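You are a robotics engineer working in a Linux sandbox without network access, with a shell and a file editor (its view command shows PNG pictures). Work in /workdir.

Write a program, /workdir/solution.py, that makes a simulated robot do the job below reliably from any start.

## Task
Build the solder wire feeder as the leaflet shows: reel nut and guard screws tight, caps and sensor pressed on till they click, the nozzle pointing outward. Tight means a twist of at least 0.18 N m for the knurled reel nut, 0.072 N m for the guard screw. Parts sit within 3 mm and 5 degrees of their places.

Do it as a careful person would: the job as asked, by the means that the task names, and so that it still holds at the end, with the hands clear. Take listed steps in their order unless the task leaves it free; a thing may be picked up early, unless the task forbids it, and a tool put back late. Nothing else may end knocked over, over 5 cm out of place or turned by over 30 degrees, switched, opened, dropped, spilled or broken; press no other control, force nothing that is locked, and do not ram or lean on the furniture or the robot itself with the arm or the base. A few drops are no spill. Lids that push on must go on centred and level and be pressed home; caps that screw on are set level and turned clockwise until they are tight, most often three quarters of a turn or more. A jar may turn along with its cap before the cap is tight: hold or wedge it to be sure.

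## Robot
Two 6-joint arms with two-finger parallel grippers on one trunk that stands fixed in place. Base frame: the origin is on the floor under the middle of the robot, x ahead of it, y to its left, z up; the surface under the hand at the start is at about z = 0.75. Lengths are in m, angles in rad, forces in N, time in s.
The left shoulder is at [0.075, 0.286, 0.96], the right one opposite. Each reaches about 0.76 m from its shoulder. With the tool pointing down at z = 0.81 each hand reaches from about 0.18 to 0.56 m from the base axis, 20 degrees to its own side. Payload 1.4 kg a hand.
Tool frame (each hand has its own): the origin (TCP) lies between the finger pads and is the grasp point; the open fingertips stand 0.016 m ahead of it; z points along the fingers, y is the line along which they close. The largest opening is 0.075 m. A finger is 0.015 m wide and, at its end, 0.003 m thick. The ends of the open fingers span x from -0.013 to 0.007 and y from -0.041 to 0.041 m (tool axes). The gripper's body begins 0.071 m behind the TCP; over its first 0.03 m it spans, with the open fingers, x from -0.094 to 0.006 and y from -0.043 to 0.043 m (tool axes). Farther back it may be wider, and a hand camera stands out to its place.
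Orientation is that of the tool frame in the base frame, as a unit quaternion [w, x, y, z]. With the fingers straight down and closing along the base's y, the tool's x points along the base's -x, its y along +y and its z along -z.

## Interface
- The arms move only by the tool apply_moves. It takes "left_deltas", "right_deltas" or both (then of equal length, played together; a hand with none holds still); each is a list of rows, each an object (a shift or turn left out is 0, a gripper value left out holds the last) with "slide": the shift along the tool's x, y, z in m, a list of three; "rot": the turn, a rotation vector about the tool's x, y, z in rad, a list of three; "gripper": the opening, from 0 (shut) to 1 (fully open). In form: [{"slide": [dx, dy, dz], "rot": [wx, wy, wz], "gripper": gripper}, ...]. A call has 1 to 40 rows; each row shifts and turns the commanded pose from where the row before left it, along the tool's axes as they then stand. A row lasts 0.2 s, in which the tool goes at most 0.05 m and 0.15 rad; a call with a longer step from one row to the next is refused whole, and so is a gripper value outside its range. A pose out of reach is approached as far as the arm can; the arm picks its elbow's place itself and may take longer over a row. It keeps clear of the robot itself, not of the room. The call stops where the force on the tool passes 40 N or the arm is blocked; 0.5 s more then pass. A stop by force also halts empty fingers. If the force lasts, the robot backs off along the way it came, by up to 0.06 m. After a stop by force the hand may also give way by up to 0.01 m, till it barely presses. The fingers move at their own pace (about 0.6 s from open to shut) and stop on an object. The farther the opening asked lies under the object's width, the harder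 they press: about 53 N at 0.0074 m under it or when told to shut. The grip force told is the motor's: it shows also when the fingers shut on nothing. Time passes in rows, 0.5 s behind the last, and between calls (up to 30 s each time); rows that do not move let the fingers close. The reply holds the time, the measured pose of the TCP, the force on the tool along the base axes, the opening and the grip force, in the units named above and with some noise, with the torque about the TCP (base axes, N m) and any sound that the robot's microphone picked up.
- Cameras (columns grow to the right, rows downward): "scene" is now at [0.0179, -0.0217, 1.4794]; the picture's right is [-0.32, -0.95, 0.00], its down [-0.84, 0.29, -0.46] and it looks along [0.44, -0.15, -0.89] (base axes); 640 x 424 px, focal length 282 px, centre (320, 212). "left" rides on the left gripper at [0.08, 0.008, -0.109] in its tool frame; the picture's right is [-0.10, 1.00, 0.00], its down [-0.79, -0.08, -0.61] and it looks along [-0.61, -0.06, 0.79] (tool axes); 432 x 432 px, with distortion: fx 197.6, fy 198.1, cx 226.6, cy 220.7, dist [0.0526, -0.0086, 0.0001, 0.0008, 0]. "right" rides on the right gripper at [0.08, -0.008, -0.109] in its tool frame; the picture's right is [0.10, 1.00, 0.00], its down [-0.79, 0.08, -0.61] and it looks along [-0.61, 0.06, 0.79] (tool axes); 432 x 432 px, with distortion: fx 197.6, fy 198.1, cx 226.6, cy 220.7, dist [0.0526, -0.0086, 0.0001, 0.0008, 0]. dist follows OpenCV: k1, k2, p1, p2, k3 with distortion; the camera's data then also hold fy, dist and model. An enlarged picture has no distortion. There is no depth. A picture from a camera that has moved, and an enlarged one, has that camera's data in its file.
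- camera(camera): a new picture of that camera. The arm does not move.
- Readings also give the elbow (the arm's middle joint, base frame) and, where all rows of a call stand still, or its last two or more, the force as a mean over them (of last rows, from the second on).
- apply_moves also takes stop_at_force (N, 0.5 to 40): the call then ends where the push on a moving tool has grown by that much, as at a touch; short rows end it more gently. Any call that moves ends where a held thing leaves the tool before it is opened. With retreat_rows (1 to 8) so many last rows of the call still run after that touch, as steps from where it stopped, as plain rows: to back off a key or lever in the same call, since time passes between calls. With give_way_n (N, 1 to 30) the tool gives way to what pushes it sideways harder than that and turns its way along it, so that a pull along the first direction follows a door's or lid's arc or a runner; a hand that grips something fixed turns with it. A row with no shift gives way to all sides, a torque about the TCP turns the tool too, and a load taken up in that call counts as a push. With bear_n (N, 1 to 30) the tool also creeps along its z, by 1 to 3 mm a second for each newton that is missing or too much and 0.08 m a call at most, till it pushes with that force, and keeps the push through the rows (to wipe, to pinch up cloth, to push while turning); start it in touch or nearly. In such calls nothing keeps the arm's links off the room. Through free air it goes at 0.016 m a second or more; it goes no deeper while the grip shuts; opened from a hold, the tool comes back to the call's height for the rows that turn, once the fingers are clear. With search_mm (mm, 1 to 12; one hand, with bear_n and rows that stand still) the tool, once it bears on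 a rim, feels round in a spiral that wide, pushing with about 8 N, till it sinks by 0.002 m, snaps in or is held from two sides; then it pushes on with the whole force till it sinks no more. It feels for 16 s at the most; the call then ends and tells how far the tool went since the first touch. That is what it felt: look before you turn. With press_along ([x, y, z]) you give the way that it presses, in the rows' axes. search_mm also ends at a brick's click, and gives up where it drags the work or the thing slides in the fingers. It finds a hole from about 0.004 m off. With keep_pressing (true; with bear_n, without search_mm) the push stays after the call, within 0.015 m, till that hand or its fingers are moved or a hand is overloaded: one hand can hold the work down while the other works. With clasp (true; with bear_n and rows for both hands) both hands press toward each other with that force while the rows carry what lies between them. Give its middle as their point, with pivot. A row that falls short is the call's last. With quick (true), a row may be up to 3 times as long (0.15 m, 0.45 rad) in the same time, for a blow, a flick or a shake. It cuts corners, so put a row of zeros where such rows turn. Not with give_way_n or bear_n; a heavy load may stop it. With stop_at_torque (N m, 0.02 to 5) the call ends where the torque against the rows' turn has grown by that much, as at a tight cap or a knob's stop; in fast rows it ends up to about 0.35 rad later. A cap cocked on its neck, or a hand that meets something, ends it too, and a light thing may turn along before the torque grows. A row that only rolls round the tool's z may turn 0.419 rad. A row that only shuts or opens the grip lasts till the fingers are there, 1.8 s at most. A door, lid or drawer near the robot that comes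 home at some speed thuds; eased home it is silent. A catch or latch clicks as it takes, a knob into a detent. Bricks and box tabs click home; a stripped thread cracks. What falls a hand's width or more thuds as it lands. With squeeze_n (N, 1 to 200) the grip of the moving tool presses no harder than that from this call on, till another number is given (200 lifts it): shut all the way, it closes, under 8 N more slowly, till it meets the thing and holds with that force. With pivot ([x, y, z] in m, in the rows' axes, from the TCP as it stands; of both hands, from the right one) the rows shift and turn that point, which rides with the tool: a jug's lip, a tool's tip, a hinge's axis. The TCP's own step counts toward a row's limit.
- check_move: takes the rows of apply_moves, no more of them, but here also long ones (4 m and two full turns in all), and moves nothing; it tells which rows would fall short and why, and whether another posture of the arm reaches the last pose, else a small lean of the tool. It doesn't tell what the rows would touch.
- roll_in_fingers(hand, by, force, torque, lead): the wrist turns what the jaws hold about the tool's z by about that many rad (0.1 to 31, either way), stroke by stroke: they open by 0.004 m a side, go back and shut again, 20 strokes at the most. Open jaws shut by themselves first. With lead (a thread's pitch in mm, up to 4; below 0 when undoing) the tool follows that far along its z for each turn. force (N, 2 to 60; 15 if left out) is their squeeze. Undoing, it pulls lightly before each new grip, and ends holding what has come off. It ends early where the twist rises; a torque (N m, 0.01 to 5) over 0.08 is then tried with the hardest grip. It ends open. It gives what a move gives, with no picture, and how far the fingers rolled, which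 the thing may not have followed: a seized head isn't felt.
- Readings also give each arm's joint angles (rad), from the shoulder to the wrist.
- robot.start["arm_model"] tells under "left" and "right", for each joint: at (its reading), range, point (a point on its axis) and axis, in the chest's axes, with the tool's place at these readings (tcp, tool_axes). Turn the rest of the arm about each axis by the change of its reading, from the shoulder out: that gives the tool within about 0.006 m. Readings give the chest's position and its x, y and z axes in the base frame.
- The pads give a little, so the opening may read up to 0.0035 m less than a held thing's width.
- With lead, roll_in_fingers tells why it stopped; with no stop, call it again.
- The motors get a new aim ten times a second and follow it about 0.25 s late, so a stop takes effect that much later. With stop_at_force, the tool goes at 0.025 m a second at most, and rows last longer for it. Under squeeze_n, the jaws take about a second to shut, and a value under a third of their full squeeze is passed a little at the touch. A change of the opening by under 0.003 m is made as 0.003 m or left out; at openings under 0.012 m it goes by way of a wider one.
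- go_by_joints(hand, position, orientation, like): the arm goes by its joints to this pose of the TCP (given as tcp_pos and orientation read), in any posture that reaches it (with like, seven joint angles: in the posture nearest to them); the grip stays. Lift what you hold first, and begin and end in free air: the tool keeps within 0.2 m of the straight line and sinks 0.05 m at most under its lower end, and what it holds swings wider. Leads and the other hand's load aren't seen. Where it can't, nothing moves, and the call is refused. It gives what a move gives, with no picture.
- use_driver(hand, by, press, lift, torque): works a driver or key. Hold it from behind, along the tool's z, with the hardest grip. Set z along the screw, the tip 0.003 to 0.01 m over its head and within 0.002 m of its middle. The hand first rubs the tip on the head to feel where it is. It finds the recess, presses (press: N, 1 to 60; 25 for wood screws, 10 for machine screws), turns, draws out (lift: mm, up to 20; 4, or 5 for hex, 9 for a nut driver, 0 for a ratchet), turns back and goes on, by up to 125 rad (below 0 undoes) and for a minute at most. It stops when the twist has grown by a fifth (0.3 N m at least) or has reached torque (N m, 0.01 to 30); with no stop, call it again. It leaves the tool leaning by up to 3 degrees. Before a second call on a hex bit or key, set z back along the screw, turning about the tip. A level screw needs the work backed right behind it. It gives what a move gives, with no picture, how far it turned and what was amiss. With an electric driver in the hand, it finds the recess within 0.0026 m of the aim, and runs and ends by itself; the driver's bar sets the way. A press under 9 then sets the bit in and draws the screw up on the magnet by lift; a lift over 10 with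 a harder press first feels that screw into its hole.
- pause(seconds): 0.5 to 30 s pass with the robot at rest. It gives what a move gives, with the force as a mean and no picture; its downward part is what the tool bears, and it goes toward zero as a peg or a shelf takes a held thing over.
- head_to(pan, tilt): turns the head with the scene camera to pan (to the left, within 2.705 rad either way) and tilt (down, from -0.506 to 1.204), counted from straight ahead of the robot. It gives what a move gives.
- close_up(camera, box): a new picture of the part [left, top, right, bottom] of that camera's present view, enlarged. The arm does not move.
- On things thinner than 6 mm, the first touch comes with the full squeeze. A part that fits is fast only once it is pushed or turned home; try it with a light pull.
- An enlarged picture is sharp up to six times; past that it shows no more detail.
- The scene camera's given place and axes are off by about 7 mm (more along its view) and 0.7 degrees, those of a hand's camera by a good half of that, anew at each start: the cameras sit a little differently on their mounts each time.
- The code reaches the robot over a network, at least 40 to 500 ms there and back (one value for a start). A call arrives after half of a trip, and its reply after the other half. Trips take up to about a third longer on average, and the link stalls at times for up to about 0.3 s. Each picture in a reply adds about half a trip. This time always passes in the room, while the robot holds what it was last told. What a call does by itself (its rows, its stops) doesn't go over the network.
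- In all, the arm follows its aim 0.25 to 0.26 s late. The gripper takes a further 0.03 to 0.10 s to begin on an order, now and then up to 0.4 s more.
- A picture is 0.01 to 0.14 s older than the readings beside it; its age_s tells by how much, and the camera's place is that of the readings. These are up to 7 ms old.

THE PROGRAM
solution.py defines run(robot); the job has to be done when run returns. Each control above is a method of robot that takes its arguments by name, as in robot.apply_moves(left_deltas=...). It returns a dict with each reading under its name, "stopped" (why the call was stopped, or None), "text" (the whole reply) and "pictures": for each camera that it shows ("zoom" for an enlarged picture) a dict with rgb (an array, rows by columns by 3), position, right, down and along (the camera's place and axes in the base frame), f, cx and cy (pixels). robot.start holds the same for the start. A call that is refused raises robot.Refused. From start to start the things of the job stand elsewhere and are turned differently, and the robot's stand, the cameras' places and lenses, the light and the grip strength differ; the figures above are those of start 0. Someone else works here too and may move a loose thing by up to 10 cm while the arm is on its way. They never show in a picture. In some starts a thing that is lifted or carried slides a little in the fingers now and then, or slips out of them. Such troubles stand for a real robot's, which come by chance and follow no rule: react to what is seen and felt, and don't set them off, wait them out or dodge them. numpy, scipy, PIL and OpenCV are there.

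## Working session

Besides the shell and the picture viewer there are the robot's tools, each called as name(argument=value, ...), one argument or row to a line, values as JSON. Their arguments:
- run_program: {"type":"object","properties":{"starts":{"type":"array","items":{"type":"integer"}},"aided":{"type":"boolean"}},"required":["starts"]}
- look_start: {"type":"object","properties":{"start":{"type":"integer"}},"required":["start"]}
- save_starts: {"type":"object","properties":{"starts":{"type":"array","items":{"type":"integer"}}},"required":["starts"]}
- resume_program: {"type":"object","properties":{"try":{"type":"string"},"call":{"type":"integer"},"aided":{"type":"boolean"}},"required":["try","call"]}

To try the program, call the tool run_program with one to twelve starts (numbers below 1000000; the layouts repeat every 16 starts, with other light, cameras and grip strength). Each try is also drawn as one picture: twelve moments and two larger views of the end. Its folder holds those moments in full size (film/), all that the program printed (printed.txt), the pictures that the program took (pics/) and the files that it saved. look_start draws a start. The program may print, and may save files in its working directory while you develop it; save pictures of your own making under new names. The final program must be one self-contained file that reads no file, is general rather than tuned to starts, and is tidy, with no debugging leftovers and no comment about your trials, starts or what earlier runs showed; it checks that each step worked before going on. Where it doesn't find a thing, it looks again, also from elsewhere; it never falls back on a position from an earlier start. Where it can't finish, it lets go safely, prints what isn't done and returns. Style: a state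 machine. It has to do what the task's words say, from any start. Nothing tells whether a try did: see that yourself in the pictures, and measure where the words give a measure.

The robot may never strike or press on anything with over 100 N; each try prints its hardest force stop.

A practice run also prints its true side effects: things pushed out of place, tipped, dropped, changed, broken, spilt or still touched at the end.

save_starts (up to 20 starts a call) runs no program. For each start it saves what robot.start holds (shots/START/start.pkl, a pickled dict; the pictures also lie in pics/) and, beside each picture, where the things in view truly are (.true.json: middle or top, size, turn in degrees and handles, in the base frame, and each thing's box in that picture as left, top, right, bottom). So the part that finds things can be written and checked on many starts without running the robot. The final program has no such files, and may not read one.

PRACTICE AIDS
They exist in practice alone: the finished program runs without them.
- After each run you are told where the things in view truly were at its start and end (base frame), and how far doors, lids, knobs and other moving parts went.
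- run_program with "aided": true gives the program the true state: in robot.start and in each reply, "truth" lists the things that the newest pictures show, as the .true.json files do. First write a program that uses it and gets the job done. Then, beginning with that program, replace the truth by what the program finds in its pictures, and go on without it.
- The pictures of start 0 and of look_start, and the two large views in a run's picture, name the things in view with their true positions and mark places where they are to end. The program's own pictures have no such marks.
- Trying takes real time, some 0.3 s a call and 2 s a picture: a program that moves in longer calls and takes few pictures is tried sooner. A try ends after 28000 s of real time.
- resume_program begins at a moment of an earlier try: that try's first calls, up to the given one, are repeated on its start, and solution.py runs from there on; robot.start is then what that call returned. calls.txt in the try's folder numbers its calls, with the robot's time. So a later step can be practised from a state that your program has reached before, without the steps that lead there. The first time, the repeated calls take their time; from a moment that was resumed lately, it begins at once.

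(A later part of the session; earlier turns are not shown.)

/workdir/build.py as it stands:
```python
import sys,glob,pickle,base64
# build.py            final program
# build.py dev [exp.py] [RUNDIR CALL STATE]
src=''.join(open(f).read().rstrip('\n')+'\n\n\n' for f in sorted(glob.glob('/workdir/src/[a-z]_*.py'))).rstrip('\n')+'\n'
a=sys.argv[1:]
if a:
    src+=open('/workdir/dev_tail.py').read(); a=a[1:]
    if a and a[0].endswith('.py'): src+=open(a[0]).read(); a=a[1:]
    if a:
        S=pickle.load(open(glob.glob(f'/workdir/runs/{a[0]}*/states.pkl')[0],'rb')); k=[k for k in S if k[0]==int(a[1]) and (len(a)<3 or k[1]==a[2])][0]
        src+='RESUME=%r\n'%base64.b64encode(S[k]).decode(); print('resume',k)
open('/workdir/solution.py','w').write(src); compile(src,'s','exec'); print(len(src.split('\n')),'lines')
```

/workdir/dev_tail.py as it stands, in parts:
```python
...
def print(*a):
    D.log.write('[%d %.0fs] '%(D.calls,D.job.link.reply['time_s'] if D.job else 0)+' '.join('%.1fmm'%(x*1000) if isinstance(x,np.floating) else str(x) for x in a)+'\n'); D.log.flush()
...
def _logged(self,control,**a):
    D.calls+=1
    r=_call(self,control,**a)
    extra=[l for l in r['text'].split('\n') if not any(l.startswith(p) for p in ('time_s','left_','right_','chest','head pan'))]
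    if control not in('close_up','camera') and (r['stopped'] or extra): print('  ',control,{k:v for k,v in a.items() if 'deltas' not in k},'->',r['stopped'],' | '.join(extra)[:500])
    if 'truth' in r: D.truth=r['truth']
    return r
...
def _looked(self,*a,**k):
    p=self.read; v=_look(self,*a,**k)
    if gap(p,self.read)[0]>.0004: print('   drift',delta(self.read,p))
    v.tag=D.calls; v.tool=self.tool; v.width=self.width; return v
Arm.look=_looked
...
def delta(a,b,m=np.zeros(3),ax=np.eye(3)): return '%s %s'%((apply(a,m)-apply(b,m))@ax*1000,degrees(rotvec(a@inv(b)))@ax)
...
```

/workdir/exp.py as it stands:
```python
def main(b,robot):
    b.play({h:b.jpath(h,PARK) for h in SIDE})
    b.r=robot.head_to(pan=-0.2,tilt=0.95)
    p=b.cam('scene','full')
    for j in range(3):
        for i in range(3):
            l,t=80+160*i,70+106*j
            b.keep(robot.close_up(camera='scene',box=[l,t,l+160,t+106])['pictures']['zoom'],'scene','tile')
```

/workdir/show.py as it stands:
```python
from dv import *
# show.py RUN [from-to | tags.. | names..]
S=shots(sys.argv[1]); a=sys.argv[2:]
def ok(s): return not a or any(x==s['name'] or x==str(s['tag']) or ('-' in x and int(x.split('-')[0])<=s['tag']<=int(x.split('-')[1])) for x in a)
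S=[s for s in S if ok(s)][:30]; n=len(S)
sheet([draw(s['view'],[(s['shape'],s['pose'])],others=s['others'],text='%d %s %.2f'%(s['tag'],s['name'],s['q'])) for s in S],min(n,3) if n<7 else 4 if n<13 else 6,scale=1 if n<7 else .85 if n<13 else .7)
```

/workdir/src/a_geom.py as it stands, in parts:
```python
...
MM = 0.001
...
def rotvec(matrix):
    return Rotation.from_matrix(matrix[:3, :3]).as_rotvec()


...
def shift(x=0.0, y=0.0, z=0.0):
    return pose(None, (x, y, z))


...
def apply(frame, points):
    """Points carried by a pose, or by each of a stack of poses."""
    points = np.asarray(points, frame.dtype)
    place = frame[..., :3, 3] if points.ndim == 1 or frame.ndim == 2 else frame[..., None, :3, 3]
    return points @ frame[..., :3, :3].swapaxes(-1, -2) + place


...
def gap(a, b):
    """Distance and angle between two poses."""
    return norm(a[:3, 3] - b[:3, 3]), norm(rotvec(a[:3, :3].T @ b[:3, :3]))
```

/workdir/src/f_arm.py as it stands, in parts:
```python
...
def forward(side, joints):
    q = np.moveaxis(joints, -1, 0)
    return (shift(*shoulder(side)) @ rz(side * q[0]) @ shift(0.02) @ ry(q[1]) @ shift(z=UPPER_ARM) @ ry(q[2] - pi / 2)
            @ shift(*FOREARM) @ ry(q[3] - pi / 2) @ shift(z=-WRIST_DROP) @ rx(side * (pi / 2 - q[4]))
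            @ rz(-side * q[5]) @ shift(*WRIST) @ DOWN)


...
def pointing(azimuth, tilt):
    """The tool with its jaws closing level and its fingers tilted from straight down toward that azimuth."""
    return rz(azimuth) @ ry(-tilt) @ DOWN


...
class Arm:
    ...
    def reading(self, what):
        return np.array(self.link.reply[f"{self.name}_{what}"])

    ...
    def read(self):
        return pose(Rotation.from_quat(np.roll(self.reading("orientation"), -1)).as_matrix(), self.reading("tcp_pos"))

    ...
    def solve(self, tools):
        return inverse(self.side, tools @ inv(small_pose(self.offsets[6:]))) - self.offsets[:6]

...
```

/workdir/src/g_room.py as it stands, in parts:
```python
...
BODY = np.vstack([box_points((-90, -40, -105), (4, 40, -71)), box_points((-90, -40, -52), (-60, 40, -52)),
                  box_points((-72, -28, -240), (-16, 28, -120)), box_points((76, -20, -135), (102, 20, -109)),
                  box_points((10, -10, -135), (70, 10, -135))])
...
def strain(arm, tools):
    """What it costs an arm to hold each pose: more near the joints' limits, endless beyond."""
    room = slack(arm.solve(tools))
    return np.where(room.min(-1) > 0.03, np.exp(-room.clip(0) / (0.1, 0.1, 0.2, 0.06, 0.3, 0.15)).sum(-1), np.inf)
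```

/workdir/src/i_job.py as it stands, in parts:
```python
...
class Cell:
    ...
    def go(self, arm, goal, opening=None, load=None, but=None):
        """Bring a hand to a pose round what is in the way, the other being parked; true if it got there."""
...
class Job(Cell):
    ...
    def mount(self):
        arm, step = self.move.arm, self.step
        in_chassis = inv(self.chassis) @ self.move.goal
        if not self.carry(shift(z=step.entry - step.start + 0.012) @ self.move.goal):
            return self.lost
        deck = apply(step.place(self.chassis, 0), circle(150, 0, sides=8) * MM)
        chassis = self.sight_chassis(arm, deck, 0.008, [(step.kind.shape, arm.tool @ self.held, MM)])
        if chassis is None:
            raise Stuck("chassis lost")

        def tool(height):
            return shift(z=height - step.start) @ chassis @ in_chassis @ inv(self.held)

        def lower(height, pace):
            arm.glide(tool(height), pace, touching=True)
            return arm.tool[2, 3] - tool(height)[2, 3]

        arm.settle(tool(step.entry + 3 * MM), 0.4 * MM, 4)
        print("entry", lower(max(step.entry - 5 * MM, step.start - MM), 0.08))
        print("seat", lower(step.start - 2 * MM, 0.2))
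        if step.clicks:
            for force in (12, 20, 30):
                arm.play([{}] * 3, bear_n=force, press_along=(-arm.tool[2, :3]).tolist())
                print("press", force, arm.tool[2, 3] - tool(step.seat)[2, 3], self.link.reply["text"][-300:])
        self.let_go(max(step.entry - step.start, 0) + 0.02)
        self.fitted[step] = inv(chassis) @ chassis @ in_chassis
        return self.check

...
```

run_program(
  starts=[13],
)

```text
start 13: the program ran to its end; ended at 376 s after 182 calls; force stops 0; side effects: none; picture: runs/013_start13/film.png
truly, at the start (base frame, m): feeder chassis middle [0.388, -0.169, 0.806], turned -96.0 degrees; brake disc middle [0.325, 0.115, 0.754], turned -39.0 degrees; solder wire reel middle [0.223, -0.11, 0.768], turned 26.0 degrees; reel collar middle [0.491, -0.037, 0.755], turned 92.0 degrees; drive roller middle [0.49, -0.184, 0.756], turned -105.0 degrees; pinch roller middle [0.249, -0.193, 0.756], turned 131.0 degrees; inlet guide middle [0.239, 0.004, 0.764], turned 69.0 degrees; outlet nozzle middle [0.238, 0.158, 0.764], turned -115.0 degrees; roller guard middle [0.341, -0.512, 0.754], turned -5.0 degrees; knurled reel nut middle [0.435, 0.06, 0.757], turned -168.0 degrees; roller cap middle [0.363, -0.315, 0.755], turned -171.0 degrees; roller cap middle [0.281, -0.328, 0.755], turned 103.0 degrees; wire sensor middle [0.332, 0.191, 0.758], turned 78.0 degrees; guard screw middle [0.374, 0.018, 0.753], turned 128.0 degrees; guard screw middle [0.314, -0.371, 0.753], turned 82.0 degrees; electric cross screwdriver middle [0.514, -0.37, 0.909], turned -90.0 degrees
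truly, at the end (base frame, m): feeder chassis middle [0.388, -0.169, 0.806], turned -96.0 degrees; brake disc middle [0.325, 0.115, 0.754], turned -39.0 degrees; solder wire reel middle [0.223, -0.11, 0.768], turned 26.0 degrees; reel collar middle [0.491, -0.037, 0.755], turned 92.0 degrees; drive roller middle [0.396, -0.216, 0.806], turned -36.0 degrees; pinch roller middle [0.371, -0.213, 0.806], turned 79.0 degrees; inlet guide middle [0.239, 0.004, 0.764], turned 69.0 degrees; outlet nozzle middle [0.238, 0.158, 0.764], turned -115.0 degrees; roller guard middle [0.341, -0.512, 0.754], turned -5.0 degrees; knurled reel nut middle [0.435, 0.06, 0.757], turned -168.0 degrees; roller cap middle [0.371, -0.213, 0.817], turned -99.0 degrees; roller cap middle [0.396, -0.216, 0.817], turned 111.0 degrees; wire sensor middle [0.279, -0.053, 0.758], turned -25.0 degrees; guard screw middle [0.374, 0.018, 0.753], turned 128.0 degrees; guard screw middle [0.314, -0.371, 0.753], turned 82.0 degrees; feeder leaflet middle [0.651, 0.002, 0.883], turned -97.0 degrees
truly, parts that move: electric cross screwdriver shaft turns from 0 (shut) to 360 (open) degrees: -0 at the start, -0 to -0 on the way, -0 at the end; way bar (green end pushed in: it drives in; red: o slides from -5 (shut) to 5 (open) mm: 5 at the start, 5 to 5 on the way, 5 at the end
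ERROR Stuck("the sensor can't be reached")
left 10 calls 182 sim 376s real 626s
```

```bash
cd /workdir && cut -c1-330 runs/013_start13/log.txt; export OMP_NUM_THREADS=1 OPENBLAS_NUM_THREADS=1; python show.py 013
```

```text
[0 0s] BEGIN 
[1 4s]    apply_moves {} -> None left joints allow a turn about the tool's z of: [1.571, -2.793] | right joints allow a turn about the tool's z of: [2.793, -1.571]
[3 5s]    drift [ 0.4 -0.3  0.1] [-0.1  0.  -0. ]
[5 5s]    drift [-0.2 -0.4 -0.3] [ 0.  0. -0.]
[6 5s] FIND_FIXTURES 
[17 25s]    apply_moves {} -> None right joints allow a turn about the tool's z of: [1.92, -2.269]
[18 25s]    drift [-0.2 -0.3 -0.3] [-0.1 -0.1  0. ]
[18 25s]    chassis right 0.91 2340 [-4.8  2.6 -1.5] [-1.9 -1.2  1.8]
[19 33s]    apply_moves {} -> None right joints allow a turn about the tool's z of: [4.014, -0.175]
[20 33s]    drift [-1.4 -2.  -0.2] [0.  0.2 0.1]
[20 33s]    chassis right 0.93 2095 [-0.3 -0.8 -0.2] [-0.   0.4  0.1]
[21 44s]    apply_moves {} -> None right joints allow a turn about the tool's z of: [0.698, -3.491]
[22 46s]    apply_moves {} -> None right joints allow a turn about the tool's z of: [0.0, -4.189]
[23 46s]    drift [ 1.5 -1.3  0. ] [-0.2 -0.1 -0.2]
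[23 46s]    chassis right 0.88 2388 [0.6 1.3 0.7] [0.4 0.5 0.2]
[24 52s]    apply_moves {} -> None right joints allow a turn about the tool's z of: [2.793, -1.571]
[25 56s]    apply_moves {} -> None left joints allow a turn about the tool's z of: [2.793, -1.396]
[26 56s]    drift [ 0.  -0.4 -0.5] [-0.  -0.1  0. ]
[26 56s]    chassis left 0.87 2296 [ 0.5 -1.5 -0.5] [-2.9  1.3  1. ]
[27 62s]    apply_moves {} -> None left joints allow a turn about the tool's z of: [0.698, -3.491]
[28 62s]    drift [ 1.1 -0.7 -0. ] [-0.2  0.1  0. ]
[28 62s]    chassis left 0.93 2025 [ 0.3  1.3 -0. ] [ 0.5  0.9 -0.3]
[29 66s]    apply_moves {} -> None left joints allow a turn about the tool's z of: [1.745, -2.443]
[30 66s]    drift [ 0.6 -0.6 -0.1] [-0.2  0.  -0.1]
[30 66s]    chassis left 0.88 2497 [-0.4 -0.2  0.8] [ 0.2  0.1 -0.1]
[30 66s] TAKE_STOCK 
[30 66s]    stock 13 
[30 66s] CHOOSE 
[30 66s] PICK pinch roller [ 248.1 -191.8  748.7] cost 0.1 right tilt 0>0 mount
[31 84s]    apply_moves {} -> None left joints allow a turn about the tool's z of: [1.571, -2.793]
[32 88s]    apply_moves {} -> None right joints allow a turn about the tool's z of: [2.443, -1.222]
[33 88s]    drift [-1.  -0.5 -0.5] [-0.1  0.1  0. ]
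[33 88s]    lying pinch roller 0.88 [-1.1  1.3  0.5] [-0.3  0.5 -0. ]
[34 90s]    apply_moves {} -> None right joints allow a turn about the tool's z of: [2.443, -1.222]
[34 90s]    settle 1 True [-0.1 -1.   0.3] [-0.2  0.3  0. ]
[35 90s]    apply_moves {} -> None right joints allow a turn about the tool's z of: [2.443, -1.222]
[36 92s]    apply_moves {} -> None right joints allow a turn about the tool's z of: [2.443, -1.222]
[36 92s]    settle 2 True [ 0.4  0.1 -0.3] [-0.1 -0.1  0. ]
[37 93s]    apply_moves {} -> None right joints allow a turn about the tool's z of: [2.443, -1.222]
[38 94s]    apply_moves {} -> None right joints allow a turn about the tool's z of: [2.443, -1.396]
[38 94s] MOUNT 
[39 98s]    apply_moves {} -> None right joints allow a turn about the tool's z of: [1.745, -2.443]
[40 98s]    drift [-0.5  0.  -0.2] [0.1 0.  0.1]
[40 98s]    held pinch roller 0.89 w22.6 [-1.2  0.1 -0.4] [ 0.1  1.  -0.1]
[41 98s]    chassis right 0.90 1842 [-0.6 -0.1 -0.3] [-0.  -0.3 -0.1]
[42 101s]    apply_moves {} -> None right joints allow a turn about the tool's z of: [1.745, -2.443]
[43 102s]    apply_moves {} -> None right joints allow a turn about the tool's z of: [1.745, -2.443]
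[44 103s]    apply_moves {} -> None right joints allow a turn about the tool's z of: [1.745, -2.443]
[45 104s]    apply_moves {} -> None right joints allow a turn about the tool's z of: [1.745, -2.443]
[45 104s]    settle 4 True [1.  0.  0.1] [ 0.2 -0.2 -0.2]
[46 106s]    apply_moves {} -> None right joints allow a turn about the tool's z of: [1.745, -2.443]
[46 106s] entry 0.8mm
[47 107s]    apply_moves {} -> None right joints allow a turn about the tool's z of: [1.745, -2.443]
[47 107s] seat 1.7mm
[48 108s]    apply_moves {} -> None right joints allow a turn about the tool's z of: [1.745, -2.443]
[49 110s]    apply_moves {} -> None right joints allow a turn about the tool's z of: [1.745, -2.443]
[49 110s] CHECK 
[50 110s]    drift [ 0.3 -0.2 -0.1] [-0.  -0.1  0. ]
[50 110s]    seated 0.97 [-0.2  1.4  0.3] [-0.1 -0.6  0.6]
[50 110s] CHOOSE 
[50 110s] PICK drive roller [ 489.4 -183.9  747.8] cost 0.2 right tilt 10>10 mount
[51 115s]    apply_moves {} -> None right joints allow a turn about the tool's z of: [3.491, -0.698]
[52 115s]    drift [-1.7 -1.4 -0. ] [-0.   0.1 -0. ]
[52 115s]    lying drive roller 0.91 [-1.5  4.2  0.4] [-0.2 -0.3 14.9]
[52 115s] CHOOSE 
[52 115s] PICK drive roller [ 487.9 -179.7  748.2] cost 0.2 right tilt 10>10 mount
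[53 122s]    apply_moves {} -> None right joints allow a turn about the tool's z of: [0.524, -3.665]
[54 122s]    drift [ 0.8 -1.1  0.1] [-0.1 -0.  -0. ]
[54 122s]    lying drive roller 0.88 [ 1.4 -6.  -0.3] [ 0.5  0.3 -0.4]
[55 124s]    apply_moves {} -> None right joints allow a turn about the tool's z of: [0.524, -3.665]
[56 125s]    apply_moves {} -> None right joints allow a turn about the tool's z of: [0.524, -3.665]
[56 125s]    settle 2 True [1.3 0.4 0.2] [-0.1 -0.6  0. ]
[57 126s]    apply_moves {} -> None right joints allow a turn about the tool's z of: [0.524, -3.665]
[58 128s]    apply_moves {} -> None right joints allow a turn about the tool's z of: [0.524, -3.665]
[59 128s]    apply_moves {} -> None right joints allow a turn about the tool's z of: [0.524, -3.665]
[59 128s]    settle 3 True [-0.7  0.9  0.2] [-0.1  0.2  0. ]
[60 130s]    apply_moves {} -> None right joints allow a turn about the tool's z of: [0.524, -3.665]
[61 131s]    apply_moves {} -> None right joints allow a turn about the tool's z of: [0.524, -3.665]
[61 131s] MOUNT 
[62 135s]    apply_moves {} -> None right joints allow a turn about the tool's z of: [1.745, -2.443]
[63 135s]    held drive roller 0.97 w22.6 [ 3.6  0.1 -1.3] [-0.   0.4 -0.5]
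[64 135s]    chassis right 0.91 1898 [ 0.2  1.1 -0.1] [ 0.1 -0.2  0. ]
[65 139s]    apply_moves {} -> None right joints allow a turn about the tool's z of: [1.745, -2.443]
[66 140s]    apply_moves {} -> None right joints allow a turn about the tool's z of: [1.745, -2.443]
[67 141s]    apply_moves {} -> None right joints allow a turn about the tool's z of: [1.745, -2.443]
[68 142s]    apply_moves {} -> None right joints allow a turn about the tool's z of: [1.745, -2.443]
[68 142s]    settle 4 True [-1.1 -0.3 -1.3] [-0.1  0.4  0.1]
[69 143s]    apply_moves {} -> None right joints allow a turn about the tool's z of: [1.745, -2.443]
[69 143s] entry 2.8mm
[70 145s]    apply_moves {} -> None right joints allow a turn about the tool's z of: [1.745, -2.443]
[70 145s] seat 3.0mm
[71 146s]    apply_moves {} -> None right joints allow a turn about the tool's z of: [1.745, -2.443]
[72 147s]    apply_moves {} -> None right joints allow a turn about the tool's z of: [1.745, -2.443]
[72 147s] CHECK 
[73 147s]    seated 0.91 [ 1.4  0.  -0.4] [ 0.1  0.5 -1. ]
[73 147s] CHOOSE 
[73 147s] PICK roller cap [ 361.5 -314.5  749. ] cost 0.3 right tilt 0>0 mount
[74 151s]    apply_moves {} -> None right joints allow a turn about the tool's z of: [1.222, -3.142]
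[75 151s]    drift [ 1.2 -0.8 -0.2] [-0.2 -0.   0.1]
[75 151s]    lying roller cap 0.88 [-1.6 -0.5  1. ] [-0.2  0.1  0. ]
[76 153s]    apply_moves {} -> None right joints allow a turn about the tool's z of: [1.047, -3.142]
[77 154s]    apply_moves {} -> None right joints allow a turn about the tool's z of: [1.047, -3.142]
[77 154s]    settle 2 True [ 0.5  1.2 -1.1] [-0.1 -0.  -0.2]
[78 155s]    apply_moves {} -> None right joints allow a turn about the tool's z of: [1.222, -3.142]
[79 156s]    apply_moves {} -> None right joints allow a turn about the tool's z of: [1.222, -3.142]
[79 156s]    settle 2 True [-0.2 -0.2 -0.5] [ 0.  -0.1 -0.1]
[80 158s]    apply_moves {} -> None right joints allow a turn about the tool's z of: [1.222, -3.142]
[81 159s]    apply_moves {} -> None right joints allow a turn about the tool's z of: [1.222, -3.142]
[81 159s] MOUNT 
[82 163s]    apply_moves {} -> None right joints allow a turn about the tool's z of: [2.094, -2.094]
[83 163s]    drift [-0.4  0.  -0.8] [-0.1  0.1  0. ]
[83 163s]    held roller cap 0.81 w11.7 [1.3 0.  0.3] [0.1 0.5 0. ]
[84 163s]    chassis right 0.92 1664 [-0.5  0.5 -0.8] [-0.1 -0.4  0.1]
[85 166s]    apply_moves {} -> None right joints allow a turn about the tool's z of: [2.094, -2.094]
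[86 168s]    apply_moves {} -> None right joints allow a turn about the tool's z of: [2.094, -2.094]
[87 169s]    apply_moves {} -> None right joints allow a turn about the tool's z of: [2.094, -2.094]
[88 170s]    apply_moves {} -> None right joints allow a turn about the tool's z of: [2.094, -2.269]
[88 170s]    settle 4 True [ 0.3  0.3 -0.1] [ 0.1 -0.1  0.1]
[89 171s]    apply_moves {} -> None right joints allow a turn about the tool's z of: [2.094, -2.269]
[89 171s] entry 3.1mm
[90 172s]    apply_moves {} -> None right joints allow a turn about the tool's z of: [2.094, -2.269]
[90 172s] seat 4.2mm
[91 174s]    apply_moves {'bear_n': 12, 'press_along': [0.014523111104725603, -0.0011411997613654191, 0.9998938828230447]} -> None right joints allow a turn about the tool's z of: [2.094, -2.269] | heard: snap
[91 174s] press 12 0.7mm  0.483, 0.0, 1.84, 0.794, 1.602, 0.072]
right_elbow: [0.1971, -0.2611, 1.194]
right joints allow a turn about the tool's z of: [2.094, -2.269]
chest position: [0.0, 0.0001, 0.96]
chest axes: [[1.0, 0.0, 0.0001], [0.0, 1.0, -0.0001], [-0.0001, 0.0001, 1.0]]
head pan, tilt: [-0.201, 0.948]
heard: snap
[92 175s]    apply_moves {'bear_n': 20, 'press_along': [0.014504021698766507, -0.0011345839592586994, 0.9998941674366348]} -> None right joints allow a turn about the tool's z of: [2.094, -2.094]
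[92 175s] press 20 -0.4mm 0.279, 0.485, 0.0, 1.841, 0.792, 1.602, 0.072]
right_elbow: [0.1981, -0.2599, 1.1928]
right joints allow a turn about the tool's z of: [2.094, -2.094]
chest position: [-0.0001, 0.0001, 0.96]
chest axes: [[1.0, 0.0, 0.0002], [0.0, 1.0, -0.0002], [-0.0002, 0.0002, 1.0]]
head pan, tilt: [-0.201, 0.948]
[93 177s]    apply_moves {'bear_n': 30, 'press_along': [0.01252751800825993, -0.0012689774763006297, 0.9999207223518859]} -> None right joints allow a turn about the tool's z of: [2.094, -2.094]
[93 177s] press 30 -2.3mm : [0.279, 0.49, 0.0, 1.843, 0.794, 1.602, 0.072]
right_elbow: [0.1991, -0.26, 1.1929]
right joints allow a turn about the tool's z of: [2.094, -2.094]
chest position: [-0.0002, 0.0002, 0.96]
chest axes: [[1.0, 0.0, 0.0003], [0.0, 1.0, -0.0002], [-0.0003, 0.0002, 1.0]]
head pan, tilt: [-0.201, 0.948]
[94 178s]    apply_moves {} -> None right joints allow a turn about the tool's z of: [2.094, -2.094]
[95 179s]    apply_moves {} -> None right joints allow a turn about the tool's z of: [2.094, -2.094]
[95 179s] CHECK 
[96 179s]    drift [-0.6 -0.9  0. ] [ 0.  -0.1  0. ]
[96 179s]    seated 0.84 [-0.4 -0.1  1.6] [-0.1  0.2 -0.2]
[96 179s] CHOOSE 
[96 179s] PICK roller cap [ 279.6 -327.6  749.1] cost 0.3 right tilt 0>0 mount
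[97 183s]    apply_moves {} -> None right joints allow a turn about the tool's z of: [2.094, -2.269]
[98 183s]    lying roller cap 0.85 [-3.2 -1.2  1.4] [-0.2  0.2  0. ]
[99 185s]    apply_moves {} -> None right joints allow a turn about the tool's z of: [2.094, -2.269]
[99 185s]    settle 1 True [ 0.   0.3 -0.2] [0.1 0.  0.1]
[100 186s]    apply_moves {} -> None right joints allow a turn about the tool's z of: [2.094, -2.269]
[100 186s]    settle 1 True [-0.1  0.5  0. ] [0.1 0.1 0.1]
[101 187s]    apply_moves {} -> None right joints allow a turn about the tool's z of: [2.094, -2.269]
[102 188s]    apply_moves {} -> None right joints allow a turn about the tool's z of: [2.094, -2.269]
[102 188s] MOUNT 
[103 191s]    apply_moves {} -> None right joints allow a turn about the tool's z of: [1.745, -2.443]
[104 191s]    held roller cap 0.85 w11.7 [ 0.1  0.  -0.2] [ 0.1  0.4 -0. ]
[105 191s]    chassis right 0.89 1879 [-0.4 -0.1 -0.2] [-0.1 -0.2 -0. ]
[106 195s]    apply_moves {} -> None right joints allow a turn about the tool's z of: [1.745, -2.443]
[107 196s]    apply_moves {} -> None right joints allow a turn about the tool's z of: [1.745, -2.443]
[108 197s]    apply_moves {} -> None right joints allow a turn about the tool's z of: [1.745, -2.443]
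[109 198s]    apply_moves {} -> None right joints allow a turn about the tool's z of: [1.745, -2.443]
[109 198s]    settle 4 True [-0.7 -0.9 -1.4] [ 0.1  0.2 -0.3]
[110 199s]    apply_moves {} -> None right joints allow a turn about the tool's z of: [1.745, -2.443]
[110 199s] entry 2.1mm
[111 200s]    apply_moves {} -> None right joints allow a turn about the tool's z of: [1.745, -2.443]
[111 200s] seat 3.7mm
[112 202s]    apply_moves {'bear_n': 12, 'press_along': [0.009358857218976521, -0.002237910539930712, 0.9999537007021725]} -> None right joints allow a turn about the tool's z of: [1.745, -2.443] | heard: snap
[112 202s] press 12 -0.1mm .552, 0.0, 1.735, 0.836, 1.602, 0.286]
right_elbow: [0.2139, -0.2639, 1.1849]
right joints allow a turn about the tool's z of: [1.745, -2.443]
chest position: [0.0, 0.0001, 0.96]
chest axes: [[1.0, 0.0, 0.0001], [0.0, 1.0, -0.0001], [-0.0001, 0.0001, 1.0]]
head pan, tilt: [-0.201, 0.948]
heard: snap
[113 203s]    apply_moves {'bear_n': 20, 'press_along': [0.009364115425298377, -0.0022411738489228877, 0.9999536441666085]} -> None right joints allow a turn about the tool's z of: [1.745, -2.443]
[113 203s] press 20 -1.0mm 0.227, 0.553, 0.0, 1.737, 0.834, 1.602, 0.286]
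right_elbow: [0.2139, -0.2639, 1.1849]
right joints allow a turn about the tool's z of: [1.745, -2.443]
chest position: [-0.0001, 0.0001, 0.96]
chest axes: [[1.0, 0.0, 0.0002], [0.0, 1.0, -0.0001], [-0.0002, 0.0001, 1.0]]
head pan, tilt: [-0.201, 0.948]
[114 205s]    apply_moves {'bear_n': 30, 'press_along': [0.0073681326326789035, -0.0021147021136333297, 0.9999706188966142]} -> None right joints allow a turn about the tool's z of: [1.745, -2.443]
[114 205s] press 30 -3.1mm  [0.227, 0.555, 0.0, 1.744, 0.833, 1.6, 0.286]
right_elbow: [0.2149, -0.2639, 1.1841]
right joints allow a turn about the tool's z of: [1.745, -2.443]
chest position: [-0.0002, 0.0002, 0.96]
chest axes: [[1.0, 0.0, 0.0003], [0.0, 1.0, -0.0002], [-0.0003, 0.0002, 1.0]]
head pan, tilt: [-0.201, 0.948]
[115 206s]    apply_moves {} -> None right joints allow a turn about the tool's z of: [1.745, -2.443]
[116 207s]    apply_moves {} -> None right joints allow a turn about the tool's z of: [1.745, -2.443]
[116 207s] CHECK 
[117 207s]    seated 0.93 [-0.8  0.6  1.4] [-0.1  0.4  1.5]
[117 207s] CHOOSE 
[117 207s] PICK sensor [334.  203.8 756.7] cost 3.5 right tilt 44>-30 stage [260.  70.]
[118 215s]    apply_moves {} -> None right joints allow a turn about the tool's z of: [2.443, -1.745]
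[119 215s]    drift [-1.4 -2.  -1. ] [-0. -0. -0.]
[119 215s]    lying sensor 0.24 [ 5.3 25.1  1.6] [ 0.   0.3 -1.1]
[119 215s] SURVEY 
[120 226s]    apply_moves {} -> None right joints allow a turn about the tool's z of: [2.618, -1.571]
[121 227s]    apply_moves {} -> None right joints allow a turn about the tool's z of: [2.793, -1.571]
[131 227s] TAKE_STOCK 
[131 227s]    stock 9 
[131 227s] CHOOSE 
[131 227s] PICK sensor [333.9 203.8 757. ] cost 3.5 right tilt 44>-30 stage [310.  -0.]
[132 250s]    apply_moves {} -> None right joints allow a turn about the tool's z of: [2.269, -1.745]
[133 251s]    apply_moves {} -> None right joints allow a turn about the tool's z of: [2.269, -1.745]
[134 251s]    drift [-1.2 -1.1 -0.3] [ 0.1 -0.1  0. ]
[134 251s]    lying sensor 0.38 [1.4 5.8 3.6] [-0.1 -0.1 -2.1]
[135 253s]    apply_moves {} -> None right joints allow a turn about the tool's z of: [2.269, -1.745]
[135 253s]    settle 1 True [-0.4 -0.  -0.4] [-0.1  0.   0.4]
[136 255s]    apply_moves {} -> None right joints allow a turn about the tool's z of: [2.269, -1.745]
[137 256s]    apply_moves {} -> None right joints allow a turn about the tool's z of: [2.269, -1.745]
[138 257s]    apply_moves {} -> None right joints allow a turn about the tool's z of: [2.269, -1.745]
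[138 257s]    settle 3 False [-1.2  2.1  1.7] [0.5 0.2 0.1]
[139 258s]    apply_moves {} -> None right joints allow a turn about the tool's z of: [2.269, -1.745]
[140 259s]    apply_moves {} -> None right joints allow a turn about the tool's z of: [2.269, -1.745]
[140 259s] CHOOSE 
[140 259s] PICK sensor [335.7 209.4 760.6] cost 3.5 left tilt -30>44 stage [290. -70.]
[141 269s]    apply_moves {} -> None right joints allow a turn about the tool's z of: [2.618, -1.571]
[142 270s]    apply_moves {} -> None right joints allow a turn about the tool's z of: [2.793, -1.571]
[143 274s]    apply_moves {} -> None left joints allow a turn about the tool's z of: [1.047, -3.142]
[144 274s]    drift [ 0.6 -0.9  0.1] [-0.2  0.  -0.2]
[144 274s]    lying sensor 0.89 [-2.3 -3.5 -2.9] [0.1 0.4 0.4]
[145 277s]    apply_moves {} -> None left joints allow a turn about the tool's z of: [1.047, -3.142]
[146 278s]    apply_moves {} -> None left joints allow a turn about the tool's z of: [1.047, -3.142]
[146 278s]    settle 2 True [ 0.9 -0.7 -0.2] [ 0.  -0.1 -0.3]
[147 279s]    apply_moves {} -> None left joints allow a turn about the tool's z of: [1.047, -3.142]
[148 280s]    apply_moves {} -> None left joints allow a turn about the tool's z of: [1.047, -3.142]
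[148 280s]    settle 2 True [ 0.4 -0.3  0.5] [ 0.  -0.  -0.1]
[149 281s]    apply_moves {} -> None left joints allow a turn about the tool's z of: [1.047, -3.142]
[150 282s]    apply_moves {} -> None left joints allow a turn about the tool's z of: [1.047, -3.142]
[150 282s] STAGE 
[151 287s]    apply_moves {} -> None left hand out of reach, approached as far as the arm can: row 20 (row 20: the arm would meet the robot's body; short by 0.011 m and 0.0 rad) | left joints allow a turn about the tool's z of: [1.571, 0.0]
[152 287s]    drift [ 0.3 -0.  -0.4] [-0.1 -0.  -0. ]
[152 287s]    held sensor 0.81 w27.1 [-0.3  0.   0.3] [0.3 1.2 0.1]
[153 289s]    apply_moves {} -> None left hand out of reach, approached as far as the arm can: row 1 (row 1: the arm would meet the robot's body; short by 0.015 m and 0.017 rad) | left joints allow a turn about the tool's z of: [1.571, 0.0]
[154 290s]    apply_moves {} -> None left hand out of reach, approached as far as the arm can: row 1 (row 1: the arm would meet the robot's body; short by 0.016 m and 0.017 rad) | left joints allow a turn about the tool's z of: [1.571, 0.0]
[154 290s]    settle 2 False [ 2.   2.3 26.3] [ 1.6  0.9 -0.3]
[155 292s]    apply_moves {} -> None left hand out of reach, approached as far as the arm can: row 3 (row 3: the arm would meet the robot's body; short by 0.003 m and 0.0 rad) | left joints allow a turn about the tool's z of: [1.571, 0.0]
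[156 293s]    apply_moves {} -> None left joints allow a turn about the tool's z of: [1.571, 0.0]
[157 294s]    apply_moves {} -> None left joints allow a turn about the tool's z of: [2.443, -1.745]
[157 294s] CHOOSE 
[157 294s] PICK sensor [290.  -70.  749.6] cost 0.0 right tilt 0>0 mount
[158 302s]    apply_moves {} -> None left joints allow a turn about the tool's z of: [1.571, -2.793]
[159 307s]    apply_moves {} -> None right joints allow a turn about the tool's z of: [2.269, -1.92]
[160 307s]    drift [-1.2 -0.4 -0.3] [ 0.2 -0.  -0. ]
[160 307s]    lying sensor 0.10 [-3.5  8.2  0. ] [ -0.    0.1 -87.3]
[160 307s] SURVEY 
[161 314s]    apply_moves {} -> None right joints allow a turn about the tool's z of: [2.793, -1.571]
[171 314s] TAKE_STOCK 
[171 314s]    stock 9 
[171 314s] CHOOSE 
[171 314s] PICK sensor [287.  -58.3 757.2] cost 3.5 left tilt 44>-30 stage [270.  60.]
[172 333s]    apply_moves {} -> None left hand out of reach, approached as far as the arm can: row 31 (row 31: the arm would meet the robot's body; short by 0.018 m and 0.035 rad) | left joints allow a turn about the tool's z of: [1.92, 0.0]
[172 333s] CHOOSE 
[172 333s] PICK sensor [287.  -58.3 757.2] cost 3.7 right tilt 44>-30 stage [310.  -0.]
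[173 341s]    apply_moves {} -> None left joints allow a turn about the tool's z of: [1.571, -2.793]
[174 344s]    apply_moves {} -> None right hand out of reach, approached as far as the arm can: row 13 (row 13: the arm would meet the robot's body; short by 0.035 m and 0.105 rad) | right joints allow a turn about the tool's z of: [0.349, 0.0]
[174 344s] CHOOSE 
[174 344s] PICK sensor [287.  -58.3 757.2] cost 5.0 left tilt 44>-30 stage [270.  60.]
[175 348s]    apply_moves {} -> None right joints allow a turn about the tool's z of: [2.793, -1.571]
[176 355s]    apply_moves {} -> None left hand out of reach, approached as far as the arm can: row 31 (row 31: the arm would meet the robot's body; short by 0.019 m and 0.035 rad) | left joints allow a turn about the tool's z of: [1.92, 0.0]
[176 355s] CHOOSE 
[176 355s] PICK sensor [287.  -58.3 757.2] cost 5.2 right tilt 44>-30 stage [310.  -0.]
[177 360s]    apply_moves {} -> None left joints allow a turn about the tool's z of: [1.571, -2.793]
[178 364s]    apply_moves {} -> None right hand out of reach, approached as far as the arm can: row 13 (row 13: the arm would meet the robot's body; short by 0.039 m and 0.105 rad) | right joints allow a turn about the tool's z of: [0.349, 0.0]
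[178 364s] CHOOSE 
[178 364s] PICK sensor [287.  -58.3 757.2] cost 6.0 right tilt 0>0 stage [295.5 -79.5]
[179 366s]    apply_moves {} -> None right hand out of reach, approached as far as the arm can: row 1 (row 1: the arm would meet the robot's body; short by 0.004 m and 0.07 rad) | right joints allow a turn about the tool's z of: [0.349, 0.0]
[179 366s] CHOOSE 
[179 366s] PICK sensor [287.  -58.3 757.2] cost 6.1 left tilt 10>10 stage [295.5 -79.5]
[180 372s]    apply_moves {} -> None right joints allow a turn about the tool's z of: [2.793, -1.571]
[181 376s]    apply_moves {} -> None left joints allow a turn about the tool's z of: [2.618, -1.571]
[182 376s]    lying sensor 0.69 [-1.5 -0.5  0.2] [-102.2 -147.4   -0.1]
[182 376s] CHOOSE 
[182 376s] Traceback (most recent call last):
  File "solution.py", line 1624, in run
    state=job.advance(state) if hasattr(job,'advance') else state()
                                                            ~~~~~^^
  File "solution.py", line 1410, in choose
    raise Stuck("the %s can't be reached" % step.kind.name)
<run_path>.Stuck: the sensor can't be reached
```

View /workdir/tmp/a.png

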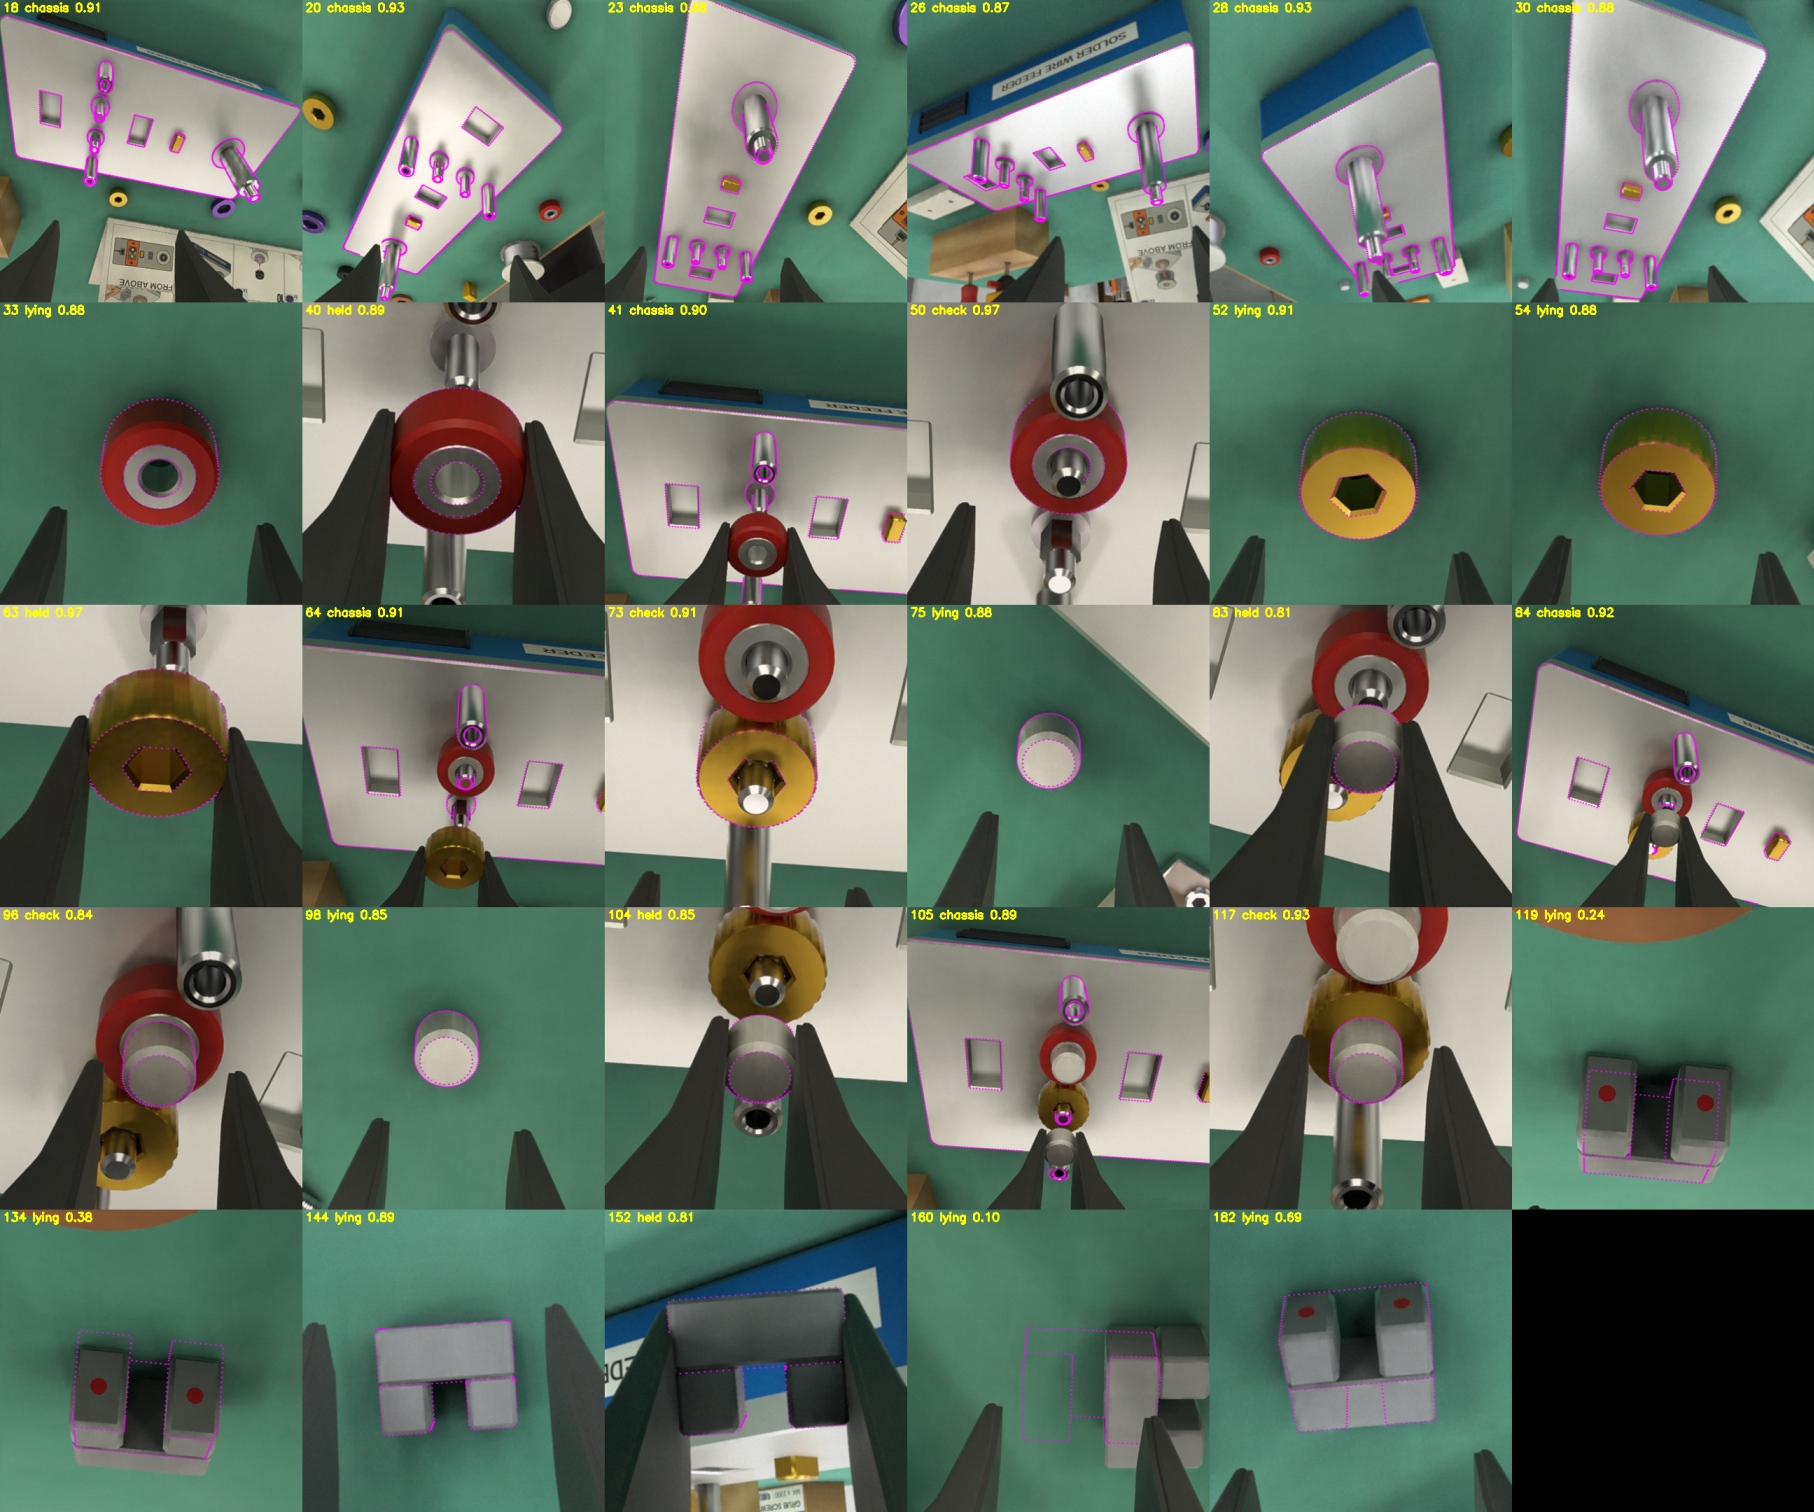

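```bash
cd /workdir && ls runs/013_start13/film; python -c "
import cv2,glob
f=sorted(glob.glob('runs/013_start13/film/*'))
print(cv2.imread(f[0]).shape)
import numpy as np
im=[cv2.imread(x) for x in (f[7],f[8],f[9],f[10])]
cv2.imwrite('tmp/a.png',np.vstack([np.hstack(im[:2]),np.hstack(im[2:])]))"
```

```text
00_0s.png
01_25s.png
02_52s.png
03_89s.png
04_110s.png
05_136s.png
06_163s.png
07_195s.png
08_228s.png
09_287s.png
10_333s.png
11_376s.png
(400, 640, 3)
```

View /workdir/tmp/a.png

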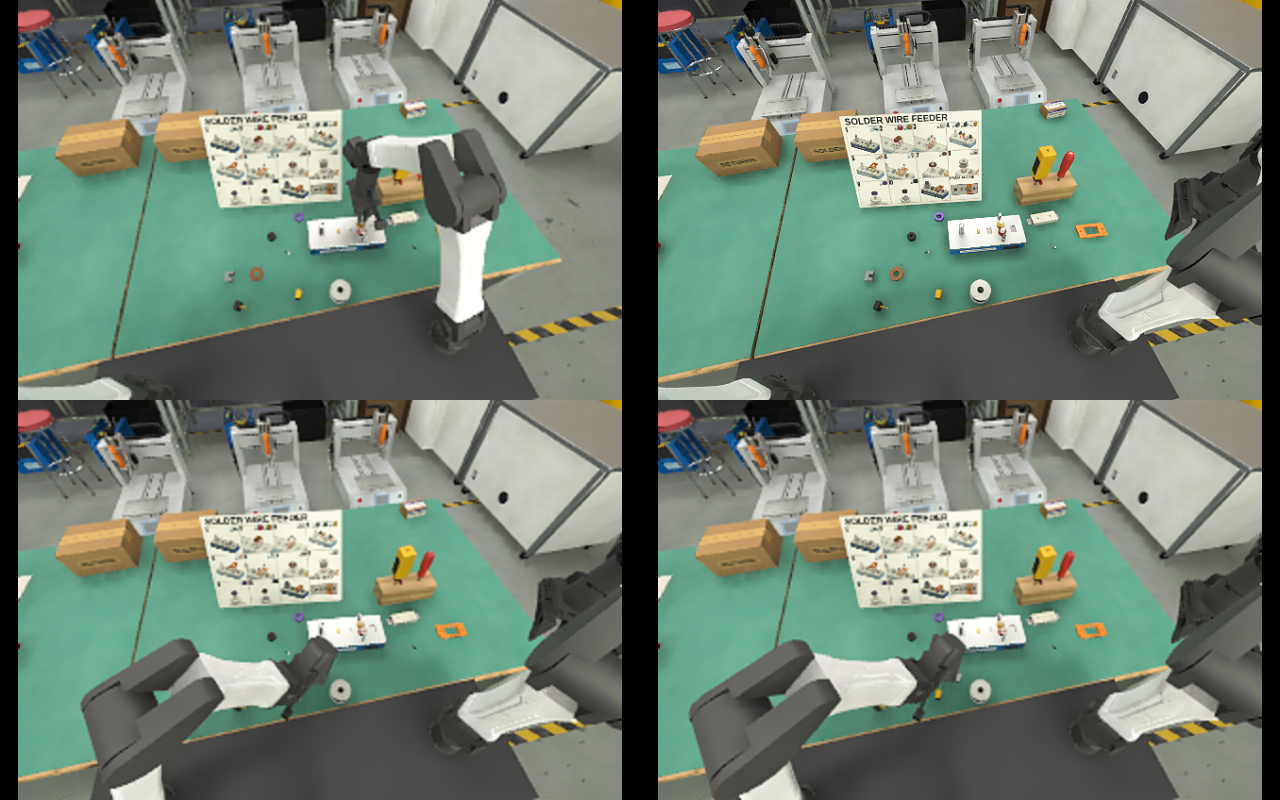

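```bash
cd /workdir && python - <<'E'
s=open('/workdir/dev_tail.py').read()
s=s.replace("('time_s','left_','right_','chest','head pan')","('time_s','left_','right_','chest','head pan','left joints allow','right joints allow')")
s=s.replace("for k,v in a.items() if 'deltas' not in k}","for k,v in a.items() if 'deltas' not in k and k!='press_along'}")
s=s.replace("    if gap(p,self.read)[0]>.0004: print('   drift',delta(self.read,p))\n","")
open('/workdir/dev_tail.py','w').write(s)
s=open('/workdir/src/i_job.py').read()
s=s.replace(', self.link.reply["text"][-300:])',')')
open('/workdir/src/i_job.py','w').write(s)
E
cat > e1.py <<'E'
def hook(job,state):
    rng=np.random.default_rng(1); arm=job.arms[0]; rec=[]; robot=job.link.robot
    job.go(arm,shift(.33,-.15,.93)@pointing(0.4,0))
    # self collision map
    out=[]
    while len(out)<160:
        T=shift(rng.uniform(.18,.36),rng.uniform(-.55,.15),rng.uniform(.766,.88))@pointing(rng.uniform(-2,2.6),rng.uniform(-.5,.8))
        if strain(arm,T)==np.inf: continue
        R=forward(1,arm.solve(T)); x=apply(R,BODY)[:,0].min()
        if not .1<x<.185: continue
        step=inv(arm.aim)@R
        try: r=robot.check_move(right_deltas=[{'slide':step[:3,3].tolist(),'rot':rotvec(step).tolist()}]); out.append((R,r['text']))
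        except Exception as e: out.append((R,'REFUSED '+str(e)))
    pickle.dump(out,open('self.pkl','wb'))
    def note(tag,goal): rec.append((tag,job.link.reply['time_s'],goal.copy(),arm.read,arm.reading('ft_force')))
    for p,az,t in (((.42,-.25,.92),0.,0.),((.3,-.05,.86),1.2,.3),((.33,-.42,.84),-1.,0.)):
        goal=shift(*p)@pointing(az,t); job.go(arm,goal); cmd=forward(1,arm.solve(goal)); note('go',cmd)
        for k in range(3): job.link('pause',seconds=.5); note('pause',cmd)
        for d in ((1,0,0),(1,0,0),(-1,0,0),(-1,0,0),(0,1,0),(0,-1,0),(0,0,.5),(0,0,.5),(0,0,-1),(3,3,0),(0,0,-8),(0,0,8)):
            v=cmd[:3,:3].T@np.array(d)*MM; cmd=cmd@shift(*v)
            job.link('apply_moves',right_deltas=[{'slide':v.tolist()}]); note(str(d),cmd)
            job.link('pause',seconds=.5); note('pause',cmd)
        arm.aim=arm.read
    pickle.dump(rec,open('rec.pkl','wb'))
E
python build.py dev e1.py 013 30 choose
```

```text
resume (30, 'choose')
1657 lines
```

resume_program(
  try="runs/013_start13",
  call=30,
)

```text
start 13: the program ran to its end; ended at 243 s after 246 calls; force stops 0; side effects: none; picture: runs/014_start13/film.png
truly, at the start (base frame, m): feeder chassis middle [0.388, -0.169, 0.806], turned -96.0 degrees; brake disc middle [0.325, 0.115, 0.754], turned -39.0 degrees; solder wire reel middle [0.223, -0.11, 0.768], turned 26.0 degrees; reel collar middle [0.491, -0.037, 0.755], turned 92.0 degrees; drive roller middle [0.49, -0.184, 0.756], turned -105.0 degrees; pinch roller middle [0.249, -0.193, 0.756], turned 131.0 degrees; inlet guide middle [0.239, 0.004, 0.764], turned 69.0 degrees; outlet nozzle middle [0.238, 0.158, 0.764], turned -115.0 degrees; roller guard middle [0.341, -0.512, 0.754], turned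 -5.0 degrees; knurled reel nut middle [0.435, 0.06, 0.757], turned -168.0 degrees; roller cap middle [0.363, -0.315, 0.755], turned -171.0 degrees; roller cap middle [0.281, -0.328, 0.755], turned 103.0 degrees; wire sensor middle [0.332, 0.191, 0.758], turned 78.0 degrees; guard screw middle [0.374, 0.018, 0.753], turned 128.0 degrees; guard screw middle [0.314, -0.371, 0.753], turned 82.0 degrees; electric cross screwdriver middle [0.514, -0.37, 0.909], turned -90.0 degrees
truly, at the end (base frame, m): feeder chassis middle [0.388, -0.169, 0.806], turned -96.0 degrees; brake disc middle [0.325, 0.115, 0.754], turned -39.0 degrees; solder wire reel middle [0.223, -0.11, 0.768], turned 26.0 degrees; reel collar middle [0.491, -0.037, 0.755], turned 92.0 degrees; drive roller middle [0.49, -0.184, 0.756], turned -105.0 degrees; pinch roller middle [0.249, -0.193, 0.756], turned 131.0 degrees; inlet guide middle [0.239, 0.004, 0.764], turned 69.0 degrees; outlet nozzle middle [0.238, 0.158, 0.764], turned -115.0 degrees; roller guard middle [0.341, -0.512, 0.754], turned -5.0 degrees; knurled reel nut middle [0.435, 0.06, 0.757], turned -168.0 degrees; roller cap middle [0.363, -0.315, 0.755], turned -171.0 degrees; roller cap middle [0.281, -0.328, 0.755], turned 103.0 degrees; wire sensor middle [0.332, 0.191, 0.758], turned 78.0 degrees; guard screw middle [0.374, 0.018, 0.753], turned 128.0 degrees; guard screw middle [0.314, -0.371, 0.753], turned 82.0 degrees; way bar (green end pushed in: it drives in; red: o middle [0.509, -0.37, 0.858], slid to 0.005 (shut -0.005, open 0.005)
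truly, parts that move: way bar (green end pushed in: it drives in; red: o slides from -5 (shut) to 5 (open) mm: 5 at the start, 5 to 5 on the way, 5 at the end
left 14 calls 116 sim 243s real 211s
```

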